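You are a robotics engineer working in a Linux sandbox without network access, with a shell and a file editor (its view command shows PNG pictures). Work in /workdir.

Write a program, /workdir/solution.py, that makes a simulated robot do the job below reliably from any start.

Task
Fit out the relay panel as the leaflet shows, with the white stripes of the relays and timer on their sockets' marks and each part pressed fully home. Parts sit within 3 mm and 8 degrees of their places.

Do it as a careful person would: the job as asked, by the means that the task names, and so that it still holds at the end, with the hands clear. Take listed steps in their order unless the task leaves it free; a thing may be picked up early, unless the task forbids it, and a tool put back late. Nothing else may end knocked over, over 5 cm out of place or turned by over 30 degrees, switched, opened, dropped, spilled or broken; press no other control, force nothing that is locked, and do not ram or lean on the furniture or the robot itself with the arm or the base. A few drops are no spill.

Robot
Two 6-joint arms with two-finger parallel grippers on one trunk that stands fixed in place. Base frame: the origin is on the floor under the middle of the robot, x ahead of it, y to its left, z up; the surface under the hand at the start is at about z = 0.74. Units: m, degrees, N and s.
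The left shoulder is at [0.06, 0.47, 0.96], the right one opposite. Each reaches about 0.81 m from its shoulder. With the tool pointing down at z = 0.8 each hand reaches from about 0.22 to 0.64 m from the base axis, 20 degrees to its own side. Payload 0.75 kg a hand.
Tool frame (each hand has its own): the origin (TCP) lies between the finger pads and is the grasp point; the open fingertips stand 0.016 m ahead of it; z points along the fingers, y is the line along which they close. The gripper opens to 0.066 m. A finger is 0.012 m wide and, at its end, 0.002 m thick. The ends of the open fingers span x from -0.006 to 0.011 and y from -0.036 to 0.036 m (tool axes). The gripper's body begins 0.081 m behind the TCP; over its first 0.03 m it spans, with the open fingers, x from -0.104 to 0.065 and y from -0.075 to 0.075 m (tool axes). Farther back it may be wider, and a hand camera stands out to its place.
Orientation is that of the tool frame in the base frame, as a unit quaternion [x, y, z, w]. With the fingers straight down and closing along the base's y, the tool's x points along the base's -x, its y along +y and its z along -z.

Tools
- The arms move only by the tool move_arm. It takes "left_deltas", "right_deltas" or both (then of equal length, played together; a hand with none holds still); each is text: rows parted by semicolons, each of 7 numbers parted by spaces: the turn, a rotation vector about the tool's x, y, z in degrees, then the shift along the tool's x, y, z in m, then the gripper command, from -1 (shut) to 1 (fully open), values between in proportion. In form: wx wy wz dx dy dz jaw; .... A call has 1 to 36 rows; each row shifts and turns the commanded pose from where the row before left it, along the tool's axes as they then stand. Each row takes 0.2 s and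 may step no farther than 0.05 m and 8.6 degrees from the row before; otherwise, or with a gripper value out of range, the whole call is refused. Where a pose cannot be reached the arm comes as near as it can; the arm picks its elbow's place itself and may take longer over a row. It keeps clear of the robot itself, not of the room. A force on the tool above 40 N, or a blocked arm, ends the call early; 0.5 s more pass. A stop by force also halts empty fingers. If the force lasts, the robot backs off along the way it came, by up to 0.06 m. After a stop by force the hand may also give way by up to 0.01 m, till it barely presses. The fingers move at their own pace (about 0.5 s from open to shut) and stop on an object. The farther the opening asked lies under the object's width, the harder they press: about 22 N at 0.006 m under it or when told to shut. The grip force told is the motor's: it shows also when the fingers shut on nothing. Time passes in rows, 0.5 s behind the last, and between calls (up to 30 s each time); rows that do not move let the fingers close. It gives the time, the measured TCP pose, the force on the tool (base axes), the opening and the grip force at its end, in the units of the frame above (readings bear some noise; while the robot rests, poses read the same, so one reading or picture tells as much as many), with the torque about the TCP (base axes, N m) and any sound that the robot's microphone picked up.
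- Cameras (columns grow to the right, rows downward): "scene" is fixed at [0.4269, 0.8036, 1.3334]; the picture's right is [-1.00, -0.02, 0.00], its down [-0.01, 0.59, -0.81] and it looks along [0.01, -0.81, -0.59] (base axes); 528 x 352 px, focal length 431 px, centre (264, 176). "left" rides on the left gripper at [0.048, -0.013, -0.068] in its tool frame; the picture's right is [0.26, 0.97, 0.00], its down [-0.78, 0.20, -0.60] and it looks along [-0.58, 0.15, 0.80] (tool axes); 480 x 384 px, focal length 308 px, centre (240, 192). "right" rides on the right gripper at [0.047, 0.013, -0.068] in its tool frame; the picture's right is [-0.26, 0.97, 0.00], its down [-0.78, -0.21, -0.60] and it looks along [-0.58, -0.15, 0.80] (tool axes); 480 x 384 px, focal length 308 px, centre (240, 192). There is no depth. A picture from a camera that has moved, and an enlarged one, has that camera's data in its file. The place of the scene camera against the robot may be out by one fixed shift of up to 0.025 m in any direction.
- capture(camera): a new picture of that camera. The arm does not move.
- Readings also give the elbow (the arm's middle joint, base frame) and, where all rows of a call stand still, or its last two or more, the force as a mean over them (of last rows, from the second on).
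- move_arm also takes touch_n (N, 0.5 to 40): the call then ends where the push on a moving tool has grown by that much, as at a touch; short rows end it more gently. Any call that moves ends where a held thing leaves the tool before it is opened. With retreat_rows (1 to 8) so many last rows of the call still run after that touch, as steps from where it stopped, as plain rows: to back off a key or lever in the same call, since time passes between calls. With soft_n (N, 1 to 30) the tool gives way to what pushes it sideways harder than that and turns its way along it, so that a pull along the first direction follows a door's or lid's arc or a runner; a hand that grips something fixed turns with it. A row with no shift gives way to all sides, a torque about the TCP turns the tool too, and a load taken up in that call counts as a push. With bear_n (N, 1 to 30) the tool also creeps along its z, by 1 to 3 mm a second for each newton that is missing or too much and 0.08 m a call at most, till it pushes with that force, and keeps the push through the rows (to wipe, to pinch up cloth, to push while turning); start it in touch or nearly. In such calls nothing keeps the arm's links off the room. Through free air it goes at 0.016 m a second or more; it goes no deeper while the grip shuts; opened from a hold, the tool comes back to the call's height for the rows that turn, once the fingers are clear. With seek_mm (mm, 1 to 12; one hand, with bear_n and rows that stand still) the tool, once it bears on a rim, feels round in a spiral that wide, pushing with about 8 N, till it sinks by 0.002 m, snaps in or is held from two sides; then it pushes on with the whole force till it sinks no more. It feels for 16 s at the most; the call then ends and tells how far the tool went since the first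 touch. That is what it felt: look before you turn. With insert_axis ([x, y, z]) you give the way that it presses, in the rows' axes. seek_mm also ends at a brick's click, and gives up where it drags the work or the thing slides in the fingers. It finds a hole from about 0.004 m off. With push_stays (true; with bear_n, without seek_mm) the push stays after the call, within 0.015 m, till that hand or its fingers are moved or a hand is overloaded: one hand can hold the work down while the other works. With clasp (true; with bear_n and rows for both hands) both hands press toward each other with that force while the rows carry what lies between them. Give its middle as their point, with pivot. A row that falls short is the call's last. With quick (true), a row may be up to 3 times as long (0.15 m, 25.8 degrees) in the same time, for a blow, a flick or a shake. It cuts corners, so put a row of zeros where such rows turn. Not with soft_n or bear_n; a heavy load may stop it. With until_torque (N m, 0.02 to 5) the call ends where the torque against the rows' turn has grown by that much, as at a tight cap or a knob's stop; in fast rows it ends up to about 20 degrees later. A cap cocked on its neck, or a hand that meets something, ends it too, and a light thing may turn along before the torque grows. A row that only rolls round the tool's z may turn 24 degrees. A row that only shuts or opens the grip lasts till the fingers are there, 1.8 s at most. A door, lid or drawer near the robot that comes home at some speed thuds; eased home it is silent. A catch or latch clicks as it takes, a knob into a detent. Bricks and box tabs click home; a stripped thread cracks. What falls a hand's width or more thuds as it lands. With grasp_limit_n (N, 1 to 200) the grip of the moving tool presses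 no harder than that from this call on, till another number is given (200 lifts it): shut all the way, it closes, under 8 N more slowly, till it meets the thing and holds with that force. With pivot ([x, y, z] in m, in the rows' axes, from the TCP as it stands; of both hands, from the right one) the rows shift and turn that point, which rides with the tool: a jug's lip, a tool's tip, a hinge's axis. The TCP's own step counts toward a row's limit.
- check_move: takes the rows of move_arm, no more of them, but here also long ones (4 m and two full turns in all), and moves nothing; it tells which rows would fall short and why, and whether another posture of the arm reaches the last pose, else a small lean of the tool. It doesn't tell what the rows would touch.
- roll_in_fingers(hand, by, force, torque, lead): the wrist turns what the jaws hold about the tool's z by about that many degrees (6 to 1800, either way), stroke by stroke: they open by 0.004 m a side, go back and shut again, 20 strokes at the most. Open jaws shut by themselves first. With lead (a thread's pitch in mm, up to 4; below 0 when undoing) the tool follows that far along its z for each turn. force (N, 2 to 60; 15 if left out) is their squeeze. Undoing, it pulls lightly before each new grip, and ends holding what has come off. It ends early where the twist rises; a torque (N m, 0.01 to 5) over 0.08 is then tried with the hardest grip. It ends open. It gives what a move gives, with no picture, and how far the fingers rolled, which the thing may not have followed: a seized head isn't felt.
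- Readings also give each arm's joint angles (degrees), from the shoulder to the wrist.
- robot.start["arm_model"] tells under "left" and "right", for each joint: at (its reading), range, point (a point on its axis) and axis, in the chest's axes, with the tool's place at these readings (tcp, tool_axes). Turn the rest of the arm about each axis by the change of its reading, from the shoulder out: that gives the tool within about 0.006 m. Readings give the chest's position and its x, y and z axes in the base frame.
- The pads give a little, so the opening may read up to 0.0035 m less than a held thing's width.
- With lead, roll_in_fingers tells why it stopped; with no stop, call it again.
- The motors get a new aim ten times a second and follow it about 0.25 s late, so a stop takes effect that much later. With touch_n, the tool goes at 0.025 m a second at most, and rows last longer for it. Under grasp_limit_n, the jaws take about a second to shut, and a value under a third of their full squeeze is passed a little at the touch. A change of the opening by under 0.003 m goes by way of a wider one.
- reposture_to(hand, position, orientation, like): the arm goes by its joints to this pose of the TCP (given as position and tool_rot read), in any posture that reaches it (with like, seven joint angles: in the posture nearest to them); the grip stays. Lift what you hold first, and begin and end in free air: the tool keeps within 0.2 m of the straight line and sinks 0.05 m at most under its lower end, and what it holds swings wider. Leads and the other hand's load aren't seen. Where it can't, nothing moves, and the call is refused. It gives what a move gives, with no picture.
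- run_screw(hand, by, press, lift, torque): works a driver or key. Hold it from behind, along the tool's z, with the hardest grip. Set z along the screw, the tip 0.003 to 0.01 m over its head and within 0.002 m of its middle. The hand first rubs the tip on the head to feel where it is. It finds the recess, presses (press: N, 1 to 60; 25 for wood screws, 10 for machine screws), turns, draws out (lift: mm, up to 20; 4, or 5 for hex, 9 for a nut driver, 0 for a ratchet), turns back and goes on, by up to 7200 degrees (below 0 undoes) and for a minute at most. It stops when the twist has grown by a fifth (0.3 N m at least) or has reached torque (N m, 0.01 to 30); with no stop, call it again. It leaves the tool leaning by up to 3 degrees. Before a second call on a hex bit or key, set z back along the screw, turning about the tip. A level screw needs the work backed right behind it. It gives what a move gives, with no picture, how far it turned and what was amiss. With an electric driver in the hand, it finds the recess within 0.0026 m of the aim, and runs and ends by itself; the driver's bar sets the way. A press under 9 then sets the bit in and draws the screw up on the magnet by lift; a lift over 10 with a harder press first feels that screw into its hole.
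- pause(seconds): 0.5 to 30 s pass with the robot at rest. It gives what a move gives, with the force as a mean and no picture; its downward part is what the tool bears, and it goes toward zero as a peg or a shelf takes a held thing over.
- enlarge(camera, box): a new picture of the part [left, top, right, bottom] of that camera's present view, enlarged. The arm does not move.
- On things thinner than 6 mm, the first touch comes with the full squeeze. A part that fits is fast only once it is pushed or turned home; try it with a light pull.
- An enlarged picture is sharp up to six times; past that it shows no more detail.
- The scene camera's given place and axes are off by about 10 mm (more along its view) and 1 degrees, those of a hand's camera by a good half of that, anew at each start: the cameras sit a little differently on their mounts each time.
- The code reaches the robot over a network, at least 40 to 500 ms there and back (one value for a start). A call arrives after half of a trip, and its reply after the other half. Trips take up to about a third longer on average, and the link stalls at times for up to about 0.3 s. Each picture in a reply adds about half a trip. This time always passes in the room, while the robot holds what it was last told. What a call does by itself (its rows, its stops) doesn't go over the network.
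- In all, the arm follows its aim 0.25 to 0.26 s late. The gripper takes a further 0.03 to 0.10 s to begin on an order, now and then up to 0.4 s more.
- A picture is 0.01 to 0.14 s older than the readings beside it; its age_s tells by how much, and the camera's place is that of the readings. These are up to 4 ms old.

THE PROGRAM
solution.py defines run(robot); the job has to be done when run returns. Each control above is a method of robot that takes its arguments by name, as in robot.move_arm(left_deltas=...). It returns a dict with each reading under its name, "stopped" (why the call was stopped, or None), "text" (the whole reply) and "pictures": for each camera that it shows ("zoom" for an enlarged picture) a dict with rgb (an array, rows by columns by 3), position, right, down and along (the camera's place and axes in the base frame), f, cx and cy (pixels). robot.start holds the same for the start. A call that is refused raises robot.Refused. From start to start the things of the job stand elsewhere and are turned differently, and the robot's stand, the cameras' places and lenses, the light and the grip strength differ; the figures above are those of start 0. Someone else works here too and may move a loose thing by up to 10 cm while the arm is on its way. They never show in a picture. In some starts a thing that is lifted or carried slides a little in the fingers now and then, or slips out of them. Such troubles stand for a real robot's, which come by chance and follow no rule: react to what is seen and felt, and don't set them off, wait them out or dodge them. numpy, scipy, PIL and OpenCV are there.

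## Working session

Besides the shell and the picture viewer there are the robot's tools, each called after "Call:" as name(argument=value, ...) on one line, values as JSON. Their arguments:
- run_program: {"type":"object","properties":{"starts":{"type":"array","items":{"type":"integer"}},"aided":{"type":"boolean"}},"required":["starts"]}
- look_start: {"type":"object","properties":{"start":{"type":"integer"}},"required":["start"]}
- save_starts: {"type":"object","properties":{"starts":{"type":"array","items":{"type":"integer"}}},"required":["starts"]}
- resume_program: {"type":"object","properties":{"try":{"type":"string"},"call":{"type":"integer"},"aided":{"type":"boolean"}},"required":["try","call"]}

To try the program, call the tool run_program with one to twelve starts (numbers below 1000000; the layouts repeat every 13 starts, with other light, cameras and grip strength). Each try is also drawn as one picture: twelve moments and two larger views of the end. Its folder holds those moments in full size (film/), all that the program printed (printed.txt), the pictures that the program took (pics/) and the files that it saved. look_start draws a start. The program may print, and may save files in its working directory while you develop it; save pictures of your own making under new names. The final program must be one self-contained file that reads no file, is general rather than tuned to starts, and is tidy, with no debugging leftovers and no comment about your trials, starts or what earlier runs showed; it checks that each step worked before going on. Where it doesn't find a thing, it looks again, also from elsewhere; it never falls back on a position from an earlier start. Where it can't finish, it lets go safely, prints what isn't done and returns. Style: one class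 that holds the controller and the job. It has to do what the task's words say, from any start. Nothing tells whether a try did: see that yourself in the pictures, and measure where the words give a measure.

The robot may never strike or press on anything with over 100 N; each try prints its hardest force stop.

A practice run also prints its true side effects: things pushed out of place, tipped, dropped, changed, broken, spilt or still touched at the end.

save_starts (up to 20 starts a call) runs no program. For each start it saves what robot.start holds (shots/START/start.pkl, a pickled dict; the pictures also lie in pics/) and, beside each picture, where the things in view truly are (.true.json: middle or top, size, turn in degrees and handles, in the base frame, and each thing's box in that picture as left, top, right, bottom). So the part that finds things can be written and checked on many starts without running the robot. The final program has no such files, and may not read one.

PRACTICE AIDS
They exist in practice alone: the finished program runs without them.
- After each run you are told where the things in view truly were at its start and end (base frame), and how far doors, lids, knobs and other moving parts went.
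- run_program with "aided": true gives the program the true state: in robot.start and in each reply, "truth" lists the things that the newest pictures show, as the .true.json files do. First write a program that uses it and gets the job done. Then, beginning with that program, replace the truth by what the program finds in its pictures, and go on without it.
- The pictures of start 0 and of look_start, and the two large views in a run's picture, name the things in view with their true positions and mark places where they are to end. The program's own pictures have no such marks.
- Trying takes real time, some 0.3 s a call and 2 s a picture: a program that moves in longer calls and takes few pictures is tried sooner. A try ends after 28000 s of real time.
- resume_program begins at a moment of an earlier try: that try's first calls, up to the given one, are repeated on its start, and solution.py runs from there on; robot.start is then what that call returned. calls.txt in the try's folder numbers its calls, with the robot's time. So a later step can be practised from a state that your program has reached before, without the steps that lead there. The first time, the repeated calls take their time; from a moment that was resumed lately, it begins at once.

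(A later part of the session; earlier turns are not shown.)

```bash
cd /workdir && mkdir -p keep && cp -r src keep/src030 && cat src/g_control.py
```

```text
# ---------------------------------------------------------------- the controller and the job

class PanelFitter:
    """Drives the two arms and fits out the panel. A step that goes wrong raises RuntimeError and is tried anew."""

    def __init__(self, robot):
        self.robot = robot
        self.mishaps = (RuntimeError, ValueError, robot.Refused)
        self.reading = robot.start
        self.aim = {hand: self.read_pose(hand) for hand in SIDE}
        self.rows_since_aim = {hand: np.inf for hand in SIDE}
        self.bias = {hand: np.zeros(6) for hand in SIDE}
        self.jaws = {hand: FULL_OPENING for hand in SIDE}
        self.mounts = {hand: inverse(self.aim[hand]) @ camera_of(robot.start["pictures"][hand]) for hand in SIDE}
        self.balance = {hand: np.ones(3, np.float32) for hand in SIDE}
        self.errors = np.zeros(27)
        self.sightings = {hand: [] for hand in SIDE}
        self.station = make_model(STATION, 3)
        self.fixed = bare_map()
        self.clutter = np.full(MAP_SIZE, TABLE + 0.2, np.float32)
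        self.seats = []
        self.parts = []
        self.snaps = 0
        self.searches = 0
        self.held = None
        self.at_work = None

    # ------------------------------------------------------------ what is known

    @property
    def panel(self):
        return panel_pose(self.errors)

    def read_pose(self, hand):
        return pose(Rotation.from_quat(self.reading[hand + "_tool_rot"]).as_matrix(),
                    self.reading[hand + "_position"])

    def opening(self, hand):
        return self.reading[hand + "_opening"]

    def listened(self, reply):
        """Counts the snap of a part going home, if a reply tells of one, and passes the reply on."""
        self.snaps += "snap" in str(reply.get("heard"))
        return reply

    def true_pose(self, hand, told):
        return forward(hand, joints(hand, told) + arm_errors(self.errors, hand)[0])

    def tool(self, hand):
        """Where the tool truly is."""
        return self.true_pose(hand, self.read_pose(hand))

    def heights(self, but=None):
        """Map of all that stands on the bench."""
        return heights_with(np.maximum(self.fixed, self.clutter), others(self.parts, but, self.held))

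    # ------------------------------------------------------------ moving

    def order_for(self, hand, tool):
        """The command that brings the tool to a true pose."""
        angles = joints(hand, tool)
        angles = angles - arm_errors(self.errors, hand)[0] - droop(angles)
        return forward(hand, angles.clip(-JOINT_ENDS, JOINT_ENDS))

    def play(self, hand, orders, **options):
        """Sends commanded poses as rows, with more rows between those far apart; tells whether all of them ran."""
        poses = [self.aim[hand]]
        for order in orders:
            step = offset(poses[-1], order)
            count = int(max(norm(step[:3]) / 0.045, norm(step[3:]) / np.radians(8))) + 1
            poses += list(between(poses[-1], order, np.arange(1, count + 1) / count))
        for first in range(0, len(poses) - 1, 36):
            chunk = np.array(poses[first:first + 37])
            steps = offset(chunk[:-1], chunk[1:])
            jaw = np.full(len(steps), np.clip(2 * self.jaws[hand] / FULL_OPENING - 1, -1, 1))
            rows = np.c_[np.degrees(steps[:, 3:]), steps[:, :3], jaw]
            text = "; ".join(" ".join(f"{value:.6f}" for value in row) for row in rows)
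            self.reading = self.listened(self.robot.move_arm(**{hand + "_deltas": text}, **options))
            self.aim[hand] = chunk[-1]
            self.rows_since_aim[hand] += len(rows)
            if self.reading["stopped"] or "short" in self.reading["text"] or options:
                self.aim[hand], self.rows_since_aim[hand] = self.read_pose(hand), np.inf
                return False
        return True

    def renew_aim(self, hand):
        """After a stop or after many rows the commanded pose is known but roughly; this sets it anew, in free air."""
        if self.rows_since_aim[hand] < 150:
            return
        order = self.order_for(hand, self.tool(hand))
        with contextlib.suppress(self.robot.Refused):
            self.reading = self.robot.reposture_to(
                hand=hand, position=order[:3, 3].tolist(), like=self.reading[hand + "_joint angles"],
                orientation=Rotation.from_matrix(order[:3, :3]).as_quat().tolist())
            self.aim[hand], self.rows_since_aim[hand] = order, 0

    def set_jaws(self, hand, opening):
        if opening != self.jaws[hand]:
            self.jaws[hand] = opening
            self.play(hand, [self.aim[hand]] * 3)

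    def steer(self, hand, path):
        """Moves through true poses, with the correction that the last arrivals called for."""
        bias = self.bias[hand]
        if not self.play(hand, self.order_for(hand, pose(at=bias[:3]) @ np.asarray(path) @ pose(spin(bias[3:])))):
            raise RuntimeError(self.reading["stopped"] or "the arm fell short")

    def way_to(self, hand, goal):
        """The path to a true pose: up as far as needed, across by the joints, and down."""
        start, shares = self.tool(hand), np.linspace(0, 1, 50)
        points = hand_points(max(self.jaws[hand], self.opening(hand)))
        if self.held and hand == self.at_work:
            points = np.vstack([points, apply(self.held["in_hand"], self.held["kind"]["rough"]["points"])])
        first, last = joints(hand, np.array([start, goal]))
        across = forward(hand, first + (last - first) * shares[:, None])
        heights = self.heights().clip(TABLE + (0.055 if lacking(self.parts) else 0))
        across = shift(z=max(0.035 - headroom(padded(heights, 0.016), across, points).min(), 0)) @ across
        return np.concatenate([between(start, across[0], shares), across, between(across[-1], goal, shares)])

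    def travel(self, hand, goal, make_room=True):
        """Takes the tool to a true pose. If the other arm is in the way, the one that is not at work draws back."""
        other = OTHER[hand]
        apart = arms_apart(hand, self.way_to(hand, goal)[55:], self.tool(other)).min()
        if make_room and apart < (0.17 if other == self.at_work else 0.24):
            self.park(hand if other == self.at_work else other)
        self.bias[hand] = np.zeros(6)
        for _ in range(3):
            self.renew_aim(hand)
            path = paced(self.way_to(hand, goal), 0.025 if self.held and hand == self.at_work else 0.04)
            if self.play(hand, self.order_for(hand, np.array([*path, goal]))):
                return
            if self.reading["stopped"]:
                break
        raise RuntimeError(self.reading["stopped"] or "the arm fell short")

    def park(self, hand):
        if np.abs(joints(hand, self.aim[hand]) - PARKED)[:3].max() > 10:
            self.travel(hand, forward(hand, PARKED), False)

    def rise(self, hand):
        """Lifts the hand, at first in the plane of its fingers; tells whether it could."""
        way = finger_plane(self.tool(hand))
        steps = np.outer([4, 10, 20, 25, 25], way) + np.outer([12, 16, 20, 30, 50], UP)
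        return self.play(hand, pose(at=steps * MM) @ self.aim[hand])

    def miss(self, hand, goal, point=PAD, way=UP):
        """How far a point of the tool is from its goal: sideways, as a vector, and along the way."""
        miss = apply(self.tool(hand), point[None])[0] - apply(goal, point[None])[0]
        return miss - way * (miss @ way), miss @ way

    def settle(self, hand, goal, within, tries, point=PAD, way=UP):
        """Corrects the command, step by step, till a point of the tool rests at its goal or below it."""
        for attempt in range(tries):
            aside, height = self.miss(hand, goal, point, way)
            askew = offset(goal, self.tool(hand))[3:]
            square = norm(askew) < np.radians(1.5) or attempt > 1
            self.note("settle", aside * 1e3, height * 1e3, askew * 57.3)
            if square and norm(aside) < within and height < 0.0012:
                return
            self.bias[hand][:3] -= 0.7 * aside + way * (0.8 * height if height > 0.001 else 0)
            self.bias[hand][3:] -= 0 if square else 0.7 * askew
            self.steer(hand, [goal] * 2)

    # ------------------------------------------------------------ looking

    def look(self, hand, at=None, field=0.15):
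        """Takes a picture, if a point is given then of a field that wide round it, and leaves out the fingers."""
        if at is None:
            picture = self.listened(self.robot.capture(camera=hand))["pictures"][hand]
        else:
            whole = make_view(self.robot.start["pictures"][hand], self.tool(hand) @ self.mounts[hand])
            size = np.array(whole["free"].shape[::-1])
            part = (size * np.clip(field * whole["f"] / norm(whole["camera"][:3, 3] - at) / size[0], 0.17, 1)).round()
            corner = np.clip(pixels(whole, at[None])[0] - part / 2, 0, size - part).round()
            box = [int(value) for value in (*corner, *(corner + part))]
            picture = self.listened(self.robot.enlarge(camera=hand, box=box))["pictures"]["zoom"]
        view = {**make_view(picture, self.mounts[hand]), "hand": hand, "told": self.read_pose(hand)}
        view = self.placed(without(view, [(finger_solids(self.opening(hand)), np.eye(4))], 1.2))
        other = OTHER[hand]
        return without(view, [(hand_solids(self.opening(other)), self.tool(other))] if other == self.at_work else [], 2)

    def look_from(self, hand, tool, at=None, field=0.15):
        """A list of the one view from this pose; it is empty if the arm doesn't get there."""
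        try:
            self.travel(hand, tool)
        except RuntimeError:
            return []
        self.set_jaws(hand, FULL_OPENING)
        return [self.look(hand, at, field)]

    def placed(self, view):
        """The view with its camera's pose and colour balance as they are known by now."""
        hand = view["hand"]
        camera = self.true_pose(hand, view["told"]) @ nudge(arm_errors(self.errors, hand)[1]) @ self.mounts[hand]
        return {**view, "camera": camera, "balance": self.balance[hand]}

    def aligned(self, view):
        """The view with its camera put right by what it shows of the panel and the holders."""
        clear = without(view, bodies(self.parts), 1.5)
        if lookup(clear["free"], pixels(view, apply(self.panel, self.station["points"]))).sum() < 250:
            return view
        seen, _, support = refine(self.station, self.panel, [clear], (2.5, 1.5, 0.8, 0.4, 0.25), stiffness(1, 0.3))
        self.note("   aligned", view.get("n"), support, offset(self.panel, seen) * U)
        return {**view, "camera": self.panel @ inverse(seen) @ view["camera"]} if support > 0.5 else view

    def sight_panel(self, view):
        """Finds the panel in a view and improves the calibration by it."""
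        hand, rough = view["hand"], rough_panel()
        known = any(self.sightings.values())
        guess = self.panel if known else shift(0.5, 0, TABLE)
        if known and lookup(view["free"], pixels(view, apply(guess, rough["spots"]))).mean() < 0.25:
            return
        if len(self.sightings[hand]) < 6:
            yaws, reach = (np.arange(-9, 10, 3), 0.06) if known else (np.arange(-180, 180, 4), 0.3)
            scores, poses = search(rough, guess @ turn("z", yaws), [view], guess[:3, 3], reach, 0.005)
            near = combined(poses[scores.argmax()], shift(z=np.array([-0.012, 0, 0.012])),
                            *(turn(axis, [-3, 0, 3]) for axis in "xyz"))
            scores, poses = search(rough, near, [view], near[0, :3, 3], 0.02, 0.003)
            guess = poses[scores.argmax()]
        found, information, support = refine(self.station, guess, [view], (2.5, 2, 1.5, 0.7, 0.3), stiffness(20, 4))
        self.note("sight", hand, support, offset(self.panel, found) * U)
        if support > 0.58:
            camera = inverse(found) @ view["camera"]
            change = carried(inverse(camera))
            spread = change @ np.linalg.inv(information / 20 + stiffness(50, 10)) @ change.T
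            scale = np.linalg.cholesky(np.linalg.inv(spread + np.linalg.inv(stiffness(0.4, 0.1)))).T
            self.sightings[hand].append((joints(hand, view["told"]), camera, scale))
            self.errors = calibrate(self.errors, self.mounts, self.sightings)

    def scout(self, hand):
        """Looks round till the hand's camera has seen the panel twice, and measures its mount; gives the views."""
        told, best, views = self.mounts[hand], 0, []
        for reach, bearing in ((0.42, 55), (0.42, 33), (0.3, 45), (0.42, 70), (0.5, 45), (0.36, 20), (0.34, 62)):
            place = shift(*SHOULDER[hand][:2], 1.03) @ turn("z", -SIDE[hand] * bearing) @ shift(reach)
            for view in self.look_from(hand, place @ turn("y", 180)):
                if best < 0.7:
                    mount, support = find_mount({**view, "camera": told, "free": np.ones_like(view["free"])},
                                                self.opening(hand))
                    self.note("mount", support, offset(told, mount) * U)
                    if support > best:
                        self.mounts[hand], best = mount, support
                        view = self.look(hand)
                views.append(view)
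                self.sight_panel(view)
            if len(self.sightings[hand]) >= 2:
                break
        if not self.sightings[hand]:
            raise RuntimeError("the relay panel is nowhere to be seen")
        return views

    def find_panel(self):
        """Finds the panel and calibrates each arm on it; gives the views."""
        views = []
        for hand in SIDE:
            self.park(OTHER[hand])
            own = self.scout(hand)
            for tool in survey_poses(hand, self.panel):
                for view in self.look_from(hand, tool):
                    own.append(view)
                    self.sight_panel(view)
            self.balance[hand] = balance_of([self.placed(view) for view in own], self.panel)
            views += own
        raise_map(self.fixed, STATION, self.panel)
        self.seats = [{"kind": kind, "pose": self.panel @ seat, "home": True} for kind, seat in steps_of_job()]
        return [self.placed(view) for view in views]

    def search_bench(self):
        """Looks over the whole bench again, each time from other places, and every other time for all loose parts."""
        self.searches += 1
        aside, views = 0.03 * (-1) ** self.searches * (self.searches % 3 > 0), []
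        if self.searches % 2 == 0:
            self.parts = [part for part in self.parts if part.get("home")]
        for hand in SIDE:
            self.park(OTHER[hand])
            for tool in survey_poses(hand, self.panel @ shift(-aside, SIDE[hand] * abs(aside))):
                views += [self.aligned(view) for view in self.look_from(hand, tool)]
        self.map_bench(views)

    def view_of(self, points, parts, views, field, elevation, distances):
< truncated lines 282-395 >
...(hand)

    def check_hold(self, hand):
        """Keeps track of the held part, and lets it drop out of the books if it has left the fingers."""
        self.held["pose"] = self.tool(hand) @ self.held["in_hand"]
        if self.opening(hand) < 0.006 or "left the tool" in str(self.reading["stopped"]):
            self.held = None
            raise RuntimeError("the part slipped out of the fingers")

    def watch(self, hand, frame):
        """Takes the other hand to where it sees, from the side, the held part's foot when that is at this pose."""
        points = apply(frame, self.held["kind"]["rough"]["points"])
        foot = points[np.argsort(points[:, 2])[:len(points) // 2]]
        other, tool = OTHER[hand], frame @ inverse(self.held["in_hand"])
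        cost, goal = lookout(other, self.tool(other), foot[::len(foot) // 20], self.heights(), self.clutter,
                             apply(tool, CAMERA[None]), 33, NEAR + (0.6,), (tool, self.opening(hand)))
        if cost < np.inf:
            self.travel(other, goal)
            self.set_jaws(other, FULL_OPENING)
        return cost < np.inf

    def measure(self, hand, watched):
        """Finds how the part lies in the fingers, with this hand's camera and, if it watches, the other's."""
        self.check_hold(hand)
        part, tool = self.held, self.tool(hand)
        kind, views = part["kind"], [self.aligned(self.look(hand))]
        if watched:
            views.append(self.aligned(self.look(OTHER[hand], middle_of(part) - 0.02 * UP, 0.17)))
        views = [unblocked(view, middle_of(part), others(self.parts, part)) for view in views]
        axes = carried(pose(at=-PAD) @ part["in_hand"])
        prior, fits = axes.T @ stiffness((3, 1, 3), (2, 8, 3)) @ axes, []
        for slides, pitches in (([0], [0, -12, 12]), ([0, -0.006, 0.006], [0, -15, 15, -30, 30, -50, 50])):
            for start in combined(tool @ pose(at=PAD), shift(np.array(slides)), shift(z=np.array(slides)),
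                                  turn("y", pitches), pose(at=-PAD) @ part["in_hand"]):
                frame = refine(kind["rough"], start, views, (2.5, 1.5, 0.8), prior)[0]
                frame, _, support = refine(kind["fine"], frame, views, (0.6, 0.3), prior)
                fits.append((support - 2 * norm(offset(part["pose"], frame)[:3]), frame))
            support, frame = max(fits, key=lambda fit: fit[0])
            if support > 0.6:
                break
        self.seen("measure", {**part, "pose": frame, "outline": support}, views, part)
        if support > 0.45 + 0.1 * ramp(norm(offset(part["pose"], frame)[3:]), 0.1, 0.3):
            part.update(with_stripe({**part, "pose": frame}, views))
            part["in_hand"] = inverse(tool) @ part["pose"]

    def destination(self, move, failed, aimed_at):
        """Where the held part best goes, as it now lies in the hand: to its seat, or to a rest on the way."""
        part, places, costs = move["part"], move["rests"], move["onward"].clip(0, 60)
        if move["seated"]:
            seats = alike(part["kind"], move["seated"]["pose"])
            places, costs = np.concatenate([places, seats]), np.r_[costs, np.zeros(len(seats))]
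        tools, opening = places @ inverse(part["in_hand"]), move["width"] + RELEASE
        costs = costs + np.min([effort(move["hand"], move["margins"], shift(z=lift * MM) @ tools, opening) + lift
                                for lift in (0, 2, 5, 12)], 0)
        for place, extra in [(place, 3) for place in failed] + [(place, -1.5) for place in aimed_at]:
            costs += extra * (np.abs(places - place).max((1, 2)) < 0.6) * (norm(places[:, :3, 3] - place[:3, 3]) < 0.01)
        self.note("dest", costs.min(), costs.argmin() >= len(move["rests"]))
        if costs.min() == np.inf:
            raise RuntimeError("the part lies badly in the fingers")
        return {"kind": part["kind"], "pose": places[costs.argmin()], "home": costs.argmin() >= len(move["rests"])}

    def deliver(self, move):
        """Brings the held part to its seat or its rest and lets go of it."""
        hand, part, failed, aimed_at = move["hand"], move["part"], [], []
        for _ in range(7):
            target = self.destination(move, failed, aimed_at)
            entry = ENTRY[part["kind"]["shape"]] if lowest(part["kind"], target["pose"]) > TABLE + MM else 0
            self.travel(hand, shift(z=entry + 0.038) @ target["pose"] @ inverse(part["in_hand"]))
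            self.check_hold(hand)
            watched = self.watch(hand, shift(z=entry + 0.01) @ target["pose"])
            self.measure(hand, watched)
            aimed_at = [target["pose"]]
            target = self.destination(move, failed, aimed_at)
            above = shift(z=entry + 0.008) @ target["pose"]
            change = offset(self.tool(hand), above @ inverse(part["in_hand"]))
            if norm(change[:3]) > 0.06 or norm(change[3:]) > np.radians(20):
                continue
            self.steer(hand, shift(z=np.array([30, 24, 14, 6, 0, 0]) * MM) @ above @ inverse(part["in_hand"]))
            self.settle(hand, above @ inverse(part["in_hand"]), 0.002, 3, part["in_hand"][:3, 3])
            if self.insert(hand, target, watched) if entry else self.set_down(hand, target):
                self.let_go(hand)
                return
            failed.append(target["pose"])
            self.rise(hand)
        raise RuntimeError("the part doesn't go in")

    def set_down(self, hand, target):
        """Lowers the held part on to the bench."""
        goal = target["pose"] @ inverse(self.held["in_hand"])
        self.steer(hand, shift(z=np.array([5, 3, 1, 0]) * MM) @ goal)
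        self.settle(hand, shift(z=-MM) @ goal, 0.02, 3)
        self.note("set down", self.miss(hand, goal)[1] * 1e3)
        return True

    def insert(self, hand, target, watched):
        """Feels the held part into its hole and, at its seat, pushes it home; tells whether it has entered."""
        part, snaps = self.held, self.snaps
        self.measure(hand, watched)
        above = shift(z=ENTRY[part["kind"]["shape"]] + 0.008) @ target["pose"]
        self.steer(hand, [above @ inverse(part["in_hand"])] * 2)
        self.settle(hand, above @ inverse(part["in_hand"]), 0.0012, 4, part["in_hand"][:3, 3])
        self.note("pre", offset(target["pose"], self.tool(hand) @ part["in_hand"]) * U)
        self.play(hand, [self.aim[hand]] * 3, bear_n=18 if target["home"] else 5, seek_mm=4,
                  insert_axis=(-self.tool(hand)[2, :3]).tolist())
        self.note("seek", self.snaps > snaps, offset(target["pose"], self.tool(hand) @ part["in_hand"]) * U)
        if self.snaps > snaps:
            part["in_hand"] = inverse(self.tool(hand)) @ target["pose"]
        else:
            self.measure(hand, watched)
            if not entered(part, target):
                return False
        if target["home"] and (self.snaps == snaps or part["kind"]["shape"] in ("plug", "relay")):
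            self.push(hand, target["pose"] @ inverse(part["in_hand"]), 19)
        part["snapped"] = self.snaps > snaps
        return True

    def push(self, hand, goal, most):
        """Pushes straight down toward a pose, with up to `most` newtons, and eases off again."""
        drift = np.zeros(3)
        for depth in np.arange(4, 80, 5) * MM:
            aside, height = self.miss(hand, goal)
            drift -= 0.4 * aside
            order = self.order_for(hand, pose(at=drift) @ pushing(hand, shift(z=height) @ goal, depth))
            ran = self.play(hand, [order] * 2)
            self.note("  push", depth * 1e3, aside[:2] * 1e3, height * 1e3, self.reading[hand + "_wrist_force"], False)
            if not ran or height < -0.004 or self.reading[hand + "_wrist_force"][2] > most:
                break
        self.bias[hand] = np.zeros(6)
        self.play(hand, [self.order_for(hand, self.tool(hand))] * 2)

    def let_go(self, hand):
        """Opens the jaws and lifts the hand off the part."""
        part, tool = self.held, self.tool(hand)
        part["pose"], self.held = tool @ part["in_hand"], None
        self.set_jaws(hand, self.widest(tool, self.opening(hand) + 0.002 + RELEASE, part))
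        self.rise(hand)

    def poise(self, hand, touch):
        """Brings the shut fingertips to rest just over a pose; gives that pose as put right by sight of the panel."""
        self.at_work = hand
        self.travel(hand, shift(z=0.04 + max(-headroom(self.heights(), touch, hand_points(FULL_OPENING)), 0)) @ touch)
        self.set_jaws(hand, 0)
        view = self.look(hand)
        touch = view["camera"] @ inverse(self.aligned(view)["camera"]) @ touch
        self.steer(hand, shift(z=np.array([40, 32, 22, 14, 9, 9]) * MM) @ touch)
        self.settle(hand, shift(z=0.009) @ touch, 0.0012, 4, TIP)
        return touch

    def drag(self, part):
        """Drags a part that no grasp reaches to a better place, with the shut fingertips on its top."""
        hand, path = drag_plan(part, self.heights(part))
        self.note("drag", hand, path[0, :3, 3] * 1e3, path[-1, :3, 3] * 1e3)
        path = self.poise(hand, path[0]) @ inverse(path[0]) @ path
        start = self.tool(hand)[:3, 3]
        for goal in path[:0:-3][::-1]:
            way = np.outer(np.r_[np.zeros(6), np.linspace(0, 1, 9), 1], -self.miss(hand, goal, TIP)[0])
            self.play(hand, pose(at=way) @ self.aim[hand], bear_n=2, insert_axis=(-self.tool(hand)[2, :3]).tolist())
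            self.note("  dragged", (self.tool(hand) - goal)[:3, 3] * 1e3, self.reading[hand + "_wrist_force"])
            if self.reading["stopped"] or norm(self.miss(hand, goal, TIP)[0]) > 0.018:
                break
        part["pose"] = pose(at=(self.tool(hand)[:3, 3] - start) * [1, 1, 0]) @ part["pose"]
        self.rise(hand)

    def press(self, part, seated):
        """Presses a part that stands in its seat home, with the shut fingertips."""
        part["presses"] = part.get("presses", 0) + 1
        self.note("PRESS", *np.multiply(off_seat(part, seated), (1e3, 1e3, 1)), part.get("snapped"))
        hand, goal = press_plan(seated, margins_of(self.heights(part)))
        touch, snaps = self.poise(hand, pose(at=middle_of(part) - middle_of(seated)) @ goal), self.snaps
        self.steer(hand, shift(z=np.array([6, 4, 3, 3]) * MM) @ touch)
        self.push(hand, pose(at=middle_of(seated) - middle_of(part)) @ touch, 23)
        part["snapped"] = part.get("snapped") or self.snaps > snaps
        self.rise(hand)

    def recover(self, move):
        """After a mishap: puts back what is still held, frees the fingers and lifts the hand."""
        hand = self.at_work
        if hand is None:
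            return
        if self.held:
            with contextlib.suppress(RuntimeError):
                self.check_hold(hand)
                self.rise(hand)
                self.travel(hand, shift(z=0.04) @ move["tool"])
                self.steer(hand, shift(z=np.array([30, 20, 12, 6, 3, 3]) * MM) @ move["tool"])
        if self.held:
            self.let_go(hand)
        else:
            self.set_jaws(hand, min(max(self.jaws[hand], self.opening(hand) + PLAY), FULL_OPENING))
            self.rise(hand)

    # ------------------------------------------------------------ the job

    def advance(self, to_do, part):
        """Does one thing toward filling the first of these seats, in which this part, if any, already stands."""
        move = None
        if not part or part.get("presses", 0) >= 3:
            move = next_move(to_do, self.parts, np.maximum(self.fixed, self.clutter), self.panel)
            part = move["part"]
            self.note("==== MOVE", part["kind"]["colour"], part["kind"]["shape"], move["cost"], move.get("hand"), middle_of(part))
            part.update(moves=part.get("moves", 0) + 1, presses=0, snapped=False)
        try:
            if not move:
                self.press(part, to_do[0])
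            elif move["cost"] == np.inf:
                self.drag(part)
            else:
                self.take(move)
                self.deliver(move)
            part["failed"] = []
        except self.mishaps as mishap:
            print(f"{name_of(part['kind'])}: {mishap}")
            self.note("MISHAP", mishap)
            if move and "tool" in move:
                part.setdefault("failed", []).append(move["tool"])
            self.recover(move)
        self.at_work = None
        self.follow(part)

    def fill(self, to_do):
        """Works at the first of these seats till a part is seen to be home in it; tells whether one is."""
        seated, searches = to_do[0], self.searches
        for attempts_left in range(12, -1, -1):
            self.note("step", len(to_do))
            loose = [part for part in self.parts if part["kind"] is seated["kind"] and not part.get("home")]
            part = next((part for part in loose if entered(part, seated)), None)
            if part and is_home(part, seated):
                self.note("off seat", *np.multiply(off_seat(part, seated), (1e3, 1e3, 1)), part.get("snapped"))
                part.update(seated)
                raise_map(self.fixed, part["kind"]["solids"], part["pose"])
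                return True
            if not attempts_left or not (loose or self.searches < searches + 3):
                break
            try:
                if loose:
                    self.advance(to_do, part)
                else:
                    self.search_bench()
            except self.mishaps as mishap:
                print(f"{name_of(seated['kind'])}: {mishap}")
                self.note("OUTER MISHAP", mishap)
        return False

    def work(self, to_do):
        """Fills these seats in turn. One that gives trouble is put off, once, to the end of its step."""
        put_off = []
        while to_do:
            done, seated, to_do = self.fill(to_do), to_do[0], to_do[1:]
            if not done:
                if any(seated is other for other in put_off):
                    raise RuntimeError(f"the {name_of(seated['kind'])} can't be fitted")
                put_off.append(seated)
                to_do.insert(sum(other["kind"]["shape"] == seated["kind"]["shape"] for other in to_do), seated)

    def fit_out(self):
        """Does the whole job, takes the hands clear and prints what is left undone."""
        try:
            self.map_bench(self.find_panel())
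            if lacking(self.parts):
                self.search_bench()
            self.work(self.seats)
        except self.mishaps as mishap:
            print("Stopped:", mishap)
        for hand in SIDE:
            with contextlib.suppress(*self.mishaps):
                self.park(hand)
        names = [name_of(kind) for kind in lacking([part for part in self.parts if part.get("home")])]
        print("Not fitted: " + ", ".join(names) if names else "All parts are fitted.")

    def note(self, *words):
        pass

    def seen(self, *things):
        pass


def run(robot):
    PanelFitter(robot).fit_out()
```

```bash
cd /workdir && sed -n 280,398p src/g_control.py
```

```text
    def view_of(self, points, parts, views, field, elevation, distances):
        """One more view of the points, past these parts and from another side than these views; as a list."""
        site, heights = points.mean(0), heights_with(self.fixed, parts)
        shun = [view["camera"][:3, 3] for view in views]
        options = {hand: lookout(hand, self.tool(hand), points, heights, self.clutter, shun, elevation, distances)
                   for hand in SIDE}
        hand = min(SIDE, key=lambda hand: options[hand][0])
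        if options[hand][0] == np.inf:
            return []
        if norm(self.tool(OTHER[hand])[:3, 3] - site) < 0.8 * field:
            self.park(OTHER[hand])
        return [self.aligned(view) for view in self.look_from(hand, options[hand][1], site, field)]

    def inspect(self, guess, kinds):
        """Looks closely at the supposed place of a part; gives the part that is there, of one of these kinds' shapes."""
        points, known, views = apply(guess["pose"], guess["kind"]["rough"]["points"]), others(self.parts, guess), []
        for elevation in (60, 42):
            views += self.view_of(points[::len(points) // 20], known, views, 0.15, elevation, NEAR)
        if not views:
            return None
        for fit in (fit_in_seat(seated, views) for seated in self.seats if entered(guess, seated)):
            self.seen("in seat", fit, views, guess)
            if fit["grade"] > 0.55 and fit["outline"] > 0.7 and kind_by_colour(fit, views, known) is fit["kind"]:
                return fit
        best = best_fit(guess, kinds, views, self.fixed, known)
        self.seen("inspect", best, views, guess)
        if best["grade"] < 0.4 or best["outline"] < max(0.66, 0.85 - best["grade"] / 4):
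            return None
        while in_doubt(best, views) and len(views) < 4:
            top = apply(best["pose"], np.array([(x, y, 0.054) for x in (-0.013, 0.013) for y in (-0.013, 0.013)]))
            more = self.view_of(top, known + [best], views, 0.15, 30, NEAR)
            if not more:
                break
            views.append(centred(more[0], best["kind"], best["pose"]))
            best = with_stripe(best, views[-1:])
            best["kind"] = kind_by_colour(best, views, known)
            self.note("  more", best["stripe"], best["kind"]["colour"])
        return best

    def take_stock(self, views):
        """Looks in the views for the parts that are lacking, and makes sure of each by a close look."""
        sites, refuted = sites_of(*cast_votes(views), self.fixed), []
        for leaning, own, any_colour, least in ((False, 8, 0, 0.55), (True, 3, 0, 0.55), (False, 16, 25, 0.3),
                                                (True, 6, 6, 0.3)):
            patience = len(refuted) + 4
            self.note("pass", leaning, own, [kind["colour"] + kind["shape"] for kind in lacking(self.parts)])
            for guess in guesses(lacking(self.parts), sites, views, self.fixed, self.parts, leaning, own, any_colour):
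                kinds = lacking(self.parts)
                if (guess["grade"] > least and len(refuted) < patience and any(kind is guess["kind"] for kind in kinds)
                        and not any(overlap(guess, part) for part in self.parts + refuted)):
                    part = self.inspect(guess, kinds)
                    (self.parts if part else refuted).append(part or guess)

    def map_bench(self, views):
        """Finds the parts and the other things on the bench in views of the whole of it."""
        def clutter():
            return clutter_of(views, [(STATION, self.panel)] + bodies(self.parts), heights_with(self.fixed, self.parts))

        self.clutter = clutter()
        self.take_stock(views)
        self.clutter = clutter()

    def follow(self, part):
        """Finds out where a part has got to: at its supposed place, or else round about it."""
        found = self.inspect(part, [part["kind"]])
        if found:
            part.update(found)
            return
        self.parts, views = others(self.parts, part), []
        around = np.r_[middle_of(part)[:2], TABLE + 0.035] + 0.06 * turn("z", np.arange(0, 360, 45))[:, :3, 0]
        for elevation in (85, 65, 65, 60, 60):
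            views += self.view_of(around, self.parts, views, 0.5, elevation, FAR)
        self.take_stock(views)

    # ------------------------------------------------------------ handling

    def widest(self, tool, opening, part):
        """The opening, made wider where there is room for that; at a cover the fingertips stay over its top."""
        more = np.array([0.014, 0.007, 0]) * (0.3 if part["kind"]["shape"] == "cover" else 1)
        openings = np.minimum(opening + more, FULL_OPENING)
        return openings[crowding(margins_of(self.heights(part))[1:], np.array([tool] * 3), openings).argmin()]

    def take(self, move):
        """Makes sure that the part is still in its place, grips and lifts it."""
        hand, part = move["hand"], move["part"]
        self.at_work = hand
        self.travel(hand, hover_pose(hand, move["tool"], self.heights()))
        self.set_jaws(hand, FULL_OPENING)
        view = self.look(hand, middle_of(part))
        frame, outline = spotted(part, unblocked(view, middle_of(part), others(self.parts, part)))
        self.seen("hover", {**part, "pose": frame, "outline": outline}, [view], part)
        if outline < 0.52 or norm(offset(part["pose"], frame)[:3]) > 0.007:
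            raise RuntimeError("the part isn't where it was")
        goal = frame @ inverse(part["pose"]) @ move["tool"]
        way = finger_plane(goal)
        self.jaws[hand] = self.widest(move["tool"], move["opening"], part)
        within = 0.0012 if self.jaws[hand] == move["opening"] else 0.002
        top = (apply(frame, part["kind"]["fine"]["corners"]) @ way).max()
        gate = pose(at=way * (top + 0.007 - (apply(goal, hand_points(self.jaws[hand])[:20]) @ way).min())) @ goal
        self.steer(hand, shift(z=np.array([34, 34, 26, 16, 7, 0, 0]) * MM) @ gate)
        self.settle(hand, gate, within, 5, way=way)
        self.steer(hand, between(gate, pose(at=0.004 * way) @ goal, [0.25, 0.5, 0.75, 1, 1]))
        aside, height = self.miss(hand, goal, way=way)
        self.bias[hand][:3] -= 0.7 * aside + way * np.clip(height - 0.004, -0.004, 0)
        self.steer(hand, [goal] * 2)
        self.settle(hand, goal, within, 2, way=way)
        self.set_jaws(hand, 0)
        lag = offset(goal, self.tool(hand))[:3]
        self.note("shut", self.opening(hand) * 1e3, move["width"] * 1e3, lag * 1e3, self.reading[hand + "_grasp_force"])
        if not -0.006 < self.opening(hand) - move["width"] < 0.005 or lag[2] < -0.007:
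            raise RuntimeError("the jaws didn't shut on the part as they should")
        part["in_hand"] = pose(at=lag * [-1, 0, -1]) @ inverse(move["grasp"])
        self.held = part
        self.rise(hand)
        self.check_hold(hand)

    def check_hold(self, hand):
        """Keeps track of the held part, and lets it drop out of the books if it has left the fingers."""
```

```bash
cd /workdir && cat src/e_find.py
```

```text
# ---------------------------------------------------------------- finding the parts

LEVELS = np.array([1, 7, 13, 20, 28, 37, 48, 62, 80, 105, 140, 190, 270]) * MM
COARSE = 2
SIGNS = ("red", "green", "blue", "yellow", "orange", "grey", "black", "thing")
BENCH_EDGE = 0.23


@functools.cache
def ground_plan(step=1):
    return np.moveaxis(np.mgrid[:MAP_SIZE[0]:step, :MAP_SIZE[1]:step], 0, -1) * CELL + MAP_CORNER


def cast_votes(views):
    """For points over the bench: the share of the views that show each colour there, and how many views do."""
    plan = ground_plan(COARSE)
    votes = np.zeros((len(LEVELS), *plan.shape[:2], len(SIGNS) + 1), np.uint16)
    for view in views:
        rgb = cv2.GaussianBlur(view["rgb"], (0, 0), 1.0)
        like = likeness(view, rgb)
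        busy = cv2.morphologyEx(rgb, cv2.MORPH_GRADIENT, np.ones((5, 5))).max(2) / (rgb.max(2) + 40.0)
        like["thing"] = 1 - (like["mat"] + like["wood"] * (1 - like["yellow"]) * (1 - like["orange"])) * ramp(
            busy, 0.24, 0.12)
        layers = np.dstack([like[name] for name in SIGNS] + [view["free"]]) * view["free"][..., None] * 100
        layers = [np.ascontiguousarray(three, np.uint8) for three in np.dsplit(layers, 3)]
        for level, tally in zip(LEVELS, votes):
            to_bench = np.array([[0, CELL * COARSE, MAP_CORNER[0]], [CELL * COARSE, 0, MAP_CORNER[1]],
                                 [0, 0, TABLE + level], [0, 0, 1]])
            if view["camera"][2, 3] > TABLE + level + 0.02:
                warp = lens(view) @ inverse(view["camera"])[:3] @ to_bench
                tally += np.dstack([cv2.warpPerspective(three, warp, plan.shape[1::-1], flags=cv2.WARP_INVERSE_MAP)
                                    for three in layers])
    seen = votes[..., -1] / np.float32(100)
    return {name: votes[..., k] / (100 * seen + 1e-3) for k, name in enumerate(SIGNS)}, seen


def clutter_of(views, things, known):
    """Map of how high other things than the known ones may stand, where no bare bench was seen.

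    The tall things, the leaflets, lean away from the robot, and nothing stands close before the robot.
    """
    shares, seen = cast_votes([without(view, things, 5) for view in views])
    strange = padded(np.where(ground_plan()[..., 0] > BENCH_EDGE, known, 0), 0.04)[::COARSE, ::COARSE] < TABLE + MM
    filled = np.cumprod(np.where(seen < 2, strange & (shares["thing"] + (seen < 1) > 0.75), shares["thing"] > 0.8), 0)
    heights = np.r_[0, LEVELS[1:], LEVELS[-1]].astype(np.float32)[filled.sum(0)]
    heights[ground_plan(COARSE)[..., 0] < np.where(seen[0] < 3, 0.34, BENCH_EDGE + 0.02)] = 0
    heights = cv2.morphologyEx(heights, cv2.MORPH_CLOSE, np.ones((3, 3)))
    heights = cv2.morphologyEx(heights, cv2.MORPH_OPEN, cv2.getStructuringElement(cv2.MORPH_ELLIPSE, (7, 7)))
    heights *= cv2.dilate(heights, np.ones((7, 7))) > 0.015
    for before, row, x in zip(heights, heights[1:], ground_plan(COARSE)[:, 0, 0]):
        sloping = np.minimum(np.maximum(before, 0.04) + 1.8 * CELL * COARSE, LEVELS[-1])
        row[:] = np.where((x > 0.68) & (before > 0.02), sloping, np.minimum(row, sloping))
    return TABLE + cv2.resize(heights, MAP_SIZE[::-1], interpolation=cv2.INTER_NEAREST)


def sites_of(shares, seen, fixed):
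    """For each colour, places where something stands that is neither fixed nor large; the likeliest first."""
    plan, low = ground_plan(COARSE), LEVELS < 0.07
    large = cv2.blur(np.where(seen[0] < 1, 1, shares["thing"][0]), (21, 21)) > 0.8
    large = cv2.dilate(large.astype(np.uint8), np.ones((11, 11))) & (padded(fixed, 0.05)[::COARSE, ::COARSE] <= TABLE)
    above = TABLE + LEVELS[low, None, None] > padded(fixed, 0.006)[::COARSE, ::COARSE] + 0.005
    weight = above * (large == 0) * (plan[..., 0] > BENCH_EDGE) * seen[low] / (seen[low] + 1) * (seen[low] > 1.5)
    sites = {}
    for name, share in shares.items():
        share = share[low] * shares["thing"][low]
        share = weight * np.array([cv2.GaussianBlur(one, (0, 0), 1.2) - 0.6 * cv2.blur(one, (25, 25)) for one in share])
        most = share.max(0)
        peaks = np.argwhere((most == cv2.dilate(most, np.ones((13, 13)))) & (most > 0.14))
        sites[name] = [np.r_[plan[row, column], TABLE + LEVELS[share[:, row, column].argmax()]]
                       for row, column in sorted(peaks, key=lambda cell: -most[tuple(cell)])[:40]]
    return sites


def attitudes(kind, leaning):
    """The ways in which a part may rest on a level surface, or else lean on something."""
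    shape, quarters = kind["shape"], turn("z", np.arange(0, 360 if kind["colour"] == "grey" else 180, 90))
    if shape == "fuse":
        ways = turn("y", np.array([-30, -15, 15, 30, 90] if leaning else [0]))
    elif leaning:
        ways = combined(turn("y", np.array([-120, -105, -90, -75, -60, -42, -20, 20, 42, 60, 75, 90, 105, 120])),
                        turn("z", np.arange(0, 90 if shape == "relay" else 180, 22.5)))
    else:
        ways = np.concatenate([quarters[::2], turn("y", [180]), combined(turn("y", np.array([-90, 90])), quarters)])
    return combined(turn("z", np.arange(0, 180, 12)), ways, pose(at=-kind["middle"]))


def lowest(kind, frames):
    return apply(frames, kind["fine"]["corners"])[..., 2].min(-1)


def best_views(views, site, count):
    """The views that show a place nearest, most fully and from different sides."""
    around = site + 0.03 * turn("z", np.arange(0, 360, 45))[:, :3, 0]
    eyes = np.array([view["camera"][:3, 3] - site for view in views])
    shown = np.array([lookup(view["free"], pixels(view, around)).mean() for view in views])
    worth = (shown > 0.5) * shown ** 2 * unit(eyes)[:, 2] * np.minimum([v["f"] for v in views] / norm(eyes), 1500)
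    chosen = []
    while len(chosen) < count and worth.max() > 100:
        best = worth.argmax()
        chosen.append(views[best])
        worth = worth * (0.6 + 0.4 * ramp(norm(unit(eyes) - unit(eyes[best])), 0, 0.5))
        worth[best] = 0
    return chosen


def stripe_evidence(frame, views):
    """For each quarter turn of a relay, how much the views speak for its white mark and stripe being there."""
    spots = np.array([(-12.5, 0, 51)] + [(-16.8, 0, z) for z in (2.5, 12, 22, 32, 42)]) * MM
    normals = np.array([(0, 0, 4.0)] + [(-1, 0, 0)] * 5)
    spots = (spots[:, None] + np.array([-9, -6.5, -1.2, 1.2, 6.5, 9])[:, None] * [0, MM, 0]).reshape(-1, 3)
    frames, evidence = frame @ turn("z", np.arange(0, 360, 90)), np.zeros(4)
    for view in views:
        at = pixels(view, apply(frames, spots)).reshape(4, -1, 3, 2, 2)
        left, middle, right = np.moveaxis(lookup(view["rgb"], at).min(-1).mean(-1), -1, 0)
        eyes = apply(inverse(frames), view["camera"][None, :3, 3])
        sharpness = (unit(eyes) * unit(normals)).sum(-1) * view["f"] / norm(eyes)
        weight = ramp(sharpness, 150, 900) * ramp((unit(eyes) * unit(normals)).sum(-1), 0.2, 0.45) * norm(normals)
        contrast = (middle - np.maximum(left, right)) / (middle + 30)
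        evidence += (weight * lookup(view["free"], at).min((-1, -2)) * (contrast.clip(0, 0.25) - 0.07)).sum(1)
    return evidence


def grade(kind, frame, views):
    """How well the views show the part at this pose: colours and edges, each from 0 to about 1."""
    model, marks = kind["fine"], []
    for view in views:
        index, weight, like = surface_seen(model, frame, view)
        width = max(0.6 * MM * view["f"] / norm(view["camera"][:3, 3] - frame[:3, 3]), 0.6)
        edges = find_edges(kind["rough"], frame, view, 2.5 * width)
        if edges and weight.mean() > 0.4:
            groups = [weight * (model["colours"][index] == name) for name in like]
            shares = [group @ like[name] / (group.sum() + 1e-9) for name, group in zip(like, groups)]
            colour = np.exp(np.average(np.log(np.add(shares, 0.1)), weights=np.sum(groups, 1) ** 0.7))
            marks.append((colour, misfit(kind["rough"], frame, view, edges, width)[1].mean()))
    return np.mean(marks, 0) if marks else np.zeros(2)


def examine(kind, site, views, fixed, leaning, reach=0.022):
    """The best fit of a part of this kind near a site."""
    views = best_views(views, site, 5)
    if not views:
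        return {"grade": 0, "outline": 0}
    ways = attitudes(kind, leaning)
    low, high = np.percentile(fixed[norm(ground_plan() - site[:2]) < 0.03], [0, 55 if leaning else 80])
    floors = np.linspace(low, high, min(int((high - low) / 0.006 + 1.5), 2 if leaning else 4))
    frames = combined(shift(*site[:2], floors), shift(z=-lowest(kind, ways)) @ ways)
    scores, frames = search(kind["rough"], frames, views[:4], np.r_[site[:2], floors[0] + 0.02], reach, 0.0018)
    fits, starts = [], []
    for frame in frames[np.argsort(-scores)[:40]]:
        middle = apply(frame, kind["middle"][None])[0]
        if len(fits) < 3 and all(norm(middle - at) + 0.02 * norm(frame[:3, 2] - axis) > 0.006 for at, axis in starts):
            starts.append((middle, frame[:3, 2]))
            fits.append(fit_part({"kind": kind, "pose": frame}, views, fixed))
    return max(fits, key=lambda fit: fit["grade"])


def rested(kind, frame, fixed):
    """The pose put right where the part can only be flat on the bench, and how firmly a fit should keep to it."""
    model = kind["fine"]
    ups = unit(frame[2:3, :3] * [0, 1, 1]) if kind["shape"] == "fuse" else np.vstack([np.eye(3), -np.eye(3)])
    up = frame[:3, :3] @ ups[np.argmax(ups @ frame[2, :3])]
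    middle = apply(frame, kind["middle"][None])[0]
    under = lookup(fixed, cells(middle + 1.1 * (apply(frame, model["points"]) - middle)))
    if up[2] < 0.9 or under.max() > TABLE + MM:
        return frame, stiffness(3, 3)
    flat = pose(spin(unit(np.cross(up, UP)) * np.arccos(min(up[2], 1))), middle) @ pose(at=-middle) @ frame
    axes = carried(pose(flat[:3, :3]))
    return shift(z=TABLE - lowest(kind, flat)) @ flat, axes.T @ stiffness((3, 3, 0.4), (0.3, 0.3, 5)) @ axes


def fit_part(part, views, fixed):
    """The part as the views show it near its pose, with a grade from 0 to about 1."""
    kind = part["kind"]
    frame = refine(kind["rough"], part["pose"], views, (2.5, 1.5, 0.8), stiffness(3, 5))[0]
    frame, prior = rested(kind, frame, fixed)
    frame = refine(kind["rough"], frame, views, (1.5, 0.8), prior)[0]
    views = [centred(view, kind, frame) for view in views]
    part = with_stripe({**part, "pose": refine(kind["rough"], frame, views, (1.2, 0.6), prior)[0]}, views)
    frame = refine(kind["fine"], part["pose"], views, (0.6, 0.3), rested(kind, part["pose"], fixed)[1])[0]
    colour, edges = grade(kind, frame, views)
    body = kind["rough"]["points"][kind["rough"]["points"][:, 2] > -MM]
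    gap = np.sort(headroom(fixed, frame @ pose(at=body), np.zeros((1, 3))))
    sunk, afloat = -gap[len(gap) // 8], headroom(fixed, frame, kind["fine"]["points"])
    likely = ramp(sunk, 0.012, 0.004) * ramp(afloat, 0.014, 0.005)
    return {**part, "pose": frame, "grade": 2 * colour * (edges - 0.2) * likely, "outline": edges * likely}


def overlap(a, b):
    """Whether two parts would take up the same room."""
    def inside(one, other):
        points = apply(inverse(other["pose"]) @ one["pose"], one["kind"]["rough"]["spots"])
        return np.any([(points @ normals.T < levels + 2 * MM).all(1)
                       for normals, levels, *_ in other["kind"]["rough"]["hulls"]], 0).mean()

    return max(inside(a, b), inside(b, a)) > 0.25


def centred(view, kind, frame):
    """The view with its camera shifted by the few millimetres that make it agree best with a part's pose."""
    found = search(kind["rough"], frame[None], [view], apply(frame, kind["middle"][None])[0], 0.004, MM, 1)[1][0]
    return {**view, "camera": frame @ inverse(found) @ view["camera"]}


def with_stripe(part, views):
    """The part, turned if it is a relay so that its stripe is where these views and earlier ones speak for."""
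    if part["kind"]["shape"] != "relay":
        return part
    evidence = 0.6 * part.get("stripe", 0) + stripe_evidence(part["pose"], views)
    return {**part, "pose": part["pose"] @ turn("z", 90 * evidence.argmax()),
            "stripe": np.roll(evidence, -evidence.argmax())}


def guesses(kinds, sites, views, fixed, known, leaning, own, any_colour):
    """Fits of these kinds at so many unexplained sites of their own colour and of any colour; the best first."""
    fits = []
    for kind in kinds:
        first, second = ([site for site in sites[name] if all(
            norm((site - middle_of(part))[:2]) > 0.02 for part in known)] for name in (kind["colour"], "thing"))
        fits += [examine(kind, site, views, fixed, leaning) for site in first[:own] + second[:any_colour]]
    return sorted((fit for fit in fits if fit["grade"] > 0.25), key=lambda fit: -fit["grade"])


def spotted(part, view):
    """The part's pose, shifted across the line of sight to where this view shows it, and how well it does."""
    kind, axes = part["kind"], carried(pose((inverse(view["camera"]) @ part["pose"])[:3, :3]))
    prior = axes.T @ stiffness((3, 3, 0.05), (0.03, 0.03, 0.3)) @ axes
    frame = refine(kind["rough"], part["pose"], [view], (3, 2, 1.2, 0.6), prior)[0]
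    return frame, refine(kind["rough"], frame, [view], (0.8, 0.6), stiffness(0.3, 0.5))[2]


def off_seat(part, seated):
    """How far a part is from a seat: sideways, upward and in degrees."""
    miss, shape = middle_of(part) - middle_of(seated), part["kind"]["shape"]
    along, _, upright = (part["pose"][:3, :3] * seated["pose"][:3, :3]).sum(0)
    level = min(along if shape == "relay" else abs(along), 1 if shape == "fuse" else upright, 1)
    return norm(miss[:2]), miss[2], np.degrees(np.arccos(max(level, -1)))


def entered(part, seated):
    """Whether a part stands in this seat so that pressing will take it home."""
    aside, height, degrees = off_seat(part, seated)
    return part["kind"] is seated["kind"] and aside < 0.005 and degrees < 14 and height < 0.0095


def is_home(part, seated):
    """Whether a part that has entered its seat is right down in it, by sight and by its snap or by pressing."""
    _, height, degrees = off_seat(part, seated)
    if part.get("presses"):
        return degrees < 7 and height < (0.002 if part.get("snapped") else 0.0014)
    return degrees < 7 and height < 0.001 and part.get("snapped")


def fit_in_seat(seated, views):
    """The part as the views show it if it stands straight in this seat, with only its height in doubt."""
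    kind, prior = seated["kind"], stiffness((0.1, 0.1, 3), 0.3)
    fits = [refine(kind["fine"], shift(z=lift * MM) @ seated["pose"], views, (0.8, 0.5, 0.3), prior) for lift in (0, 2, 5)]
    part = with_stripe({"kind": kind, "pose": max(fits, key=lambda fit: fit[2])[0]}, views)
    colour, edges = grade(kind, part["pose"], views)
    return {**part, "grade": 2 * colour * (edges - 0.2), "outline": edges}


def kind_by_colour(part, views, parts):
    """The kind, of the part's shape, whose colour the views show; parts that stand in front of it are left out."""
    kind, site = part["kind"], middle_of(part)
    shares = {other["colour"]: 0 for other, _ in steps_of_job() if other["shape"] == kind["shape"]}
    model, total = kind_of(kind["shape"], "blue")["fine"], 0
    for view in views:
        index, weight, like = surface_seen(model, part["pose"], unblocked(view, site, parts))
        weight = weight * (model["colours"][index] == "blue")
        shares, total = {name: share + weight @ like[name] for name, share in shares.items()}, total + weight.sum()
    shares[kind["colour"]] = 2 * shares[kind["colour"]] + 0.04 * total + 0.1
    return kind_of(kind["shape"], max(shares, key=shares.get))


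def surface_seen(model, frame, view):
    """The model's spots that face the camera, how much of each the view shows, and what colours they look like."""
    eye = (inverse(frame) @ view["camera"])[:3, 3]
    facing = (unit(eye - model["spots"]) * model["spot_normals"]).sum(1)
    index = np.flatnonzero(facing > 0.1)
    index = index[~hidden(model, eye, model["spots"][index])]
    at = pixels(view, apply(frame, model["spots"][index]))
    return index, facing[index] * lookup(view["free"], at) / facing[index].mean(), likeness(view, lookup(view["rgb"], at))


def best_fit(guess, kinds, views, fixed, known):
    """The part that best explains close views of a guessed one: that one, or else one of these kinds near it."""
    site, first = middle_of(guess), fit_part(guess, views, fixed)
    best = {**first, "grade": first["grade"] + 0.04}
    for leaning in (False, True):
        doubtful = best["grade"] < 0.8 or best["outline"] < 0.77
        for kind in kinds:
            if doubtful or (kind is guess["kind"] and not leaning):
                fit = examine(kind, site, views, fixed, leaning, 0.025)
                if fit["grade"] > best["grade"] and not any(overlap(fit, part) for part in known):
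                    best = fit
    kind = kind_by_colour(best, views, known)
    if kind is best["kind"]:
        return best
    fits = [fit_part({**best, "kind": kind}, views, fixed)]
    fits += [examine(kind, middle_of(best), views, fixed, leaning) for leaning in (False, True)]
    best = max(fits, key=lambda fit: fit["grade"])
    return {**best, "grade": 0} if any(overlap(best, part) for part in known) else best


def unblocked(view, site, parts):
    """The view without those of the parts that may hide the site from it."""
    eye = view["camera"][:3, 3]
    return without(view, bodies([part for part in parts if norm(middle_of(part) - eye) < norm(site - eye)]), 1)


def in_doubt(part, views):
    """Whether the part is a relay of which the views leave the top's colour or the stripe's side in doubt."""
    if "stripe" not in part:
        return False
    facing = max(unit(view["camera"][:3, 3] - middle_of(part)) @ part["pose"][:3, 2] for view in views)
    return facing < 0.5 or part["stripe"][0] - part["stripe"][1:].max() < 0.5
```

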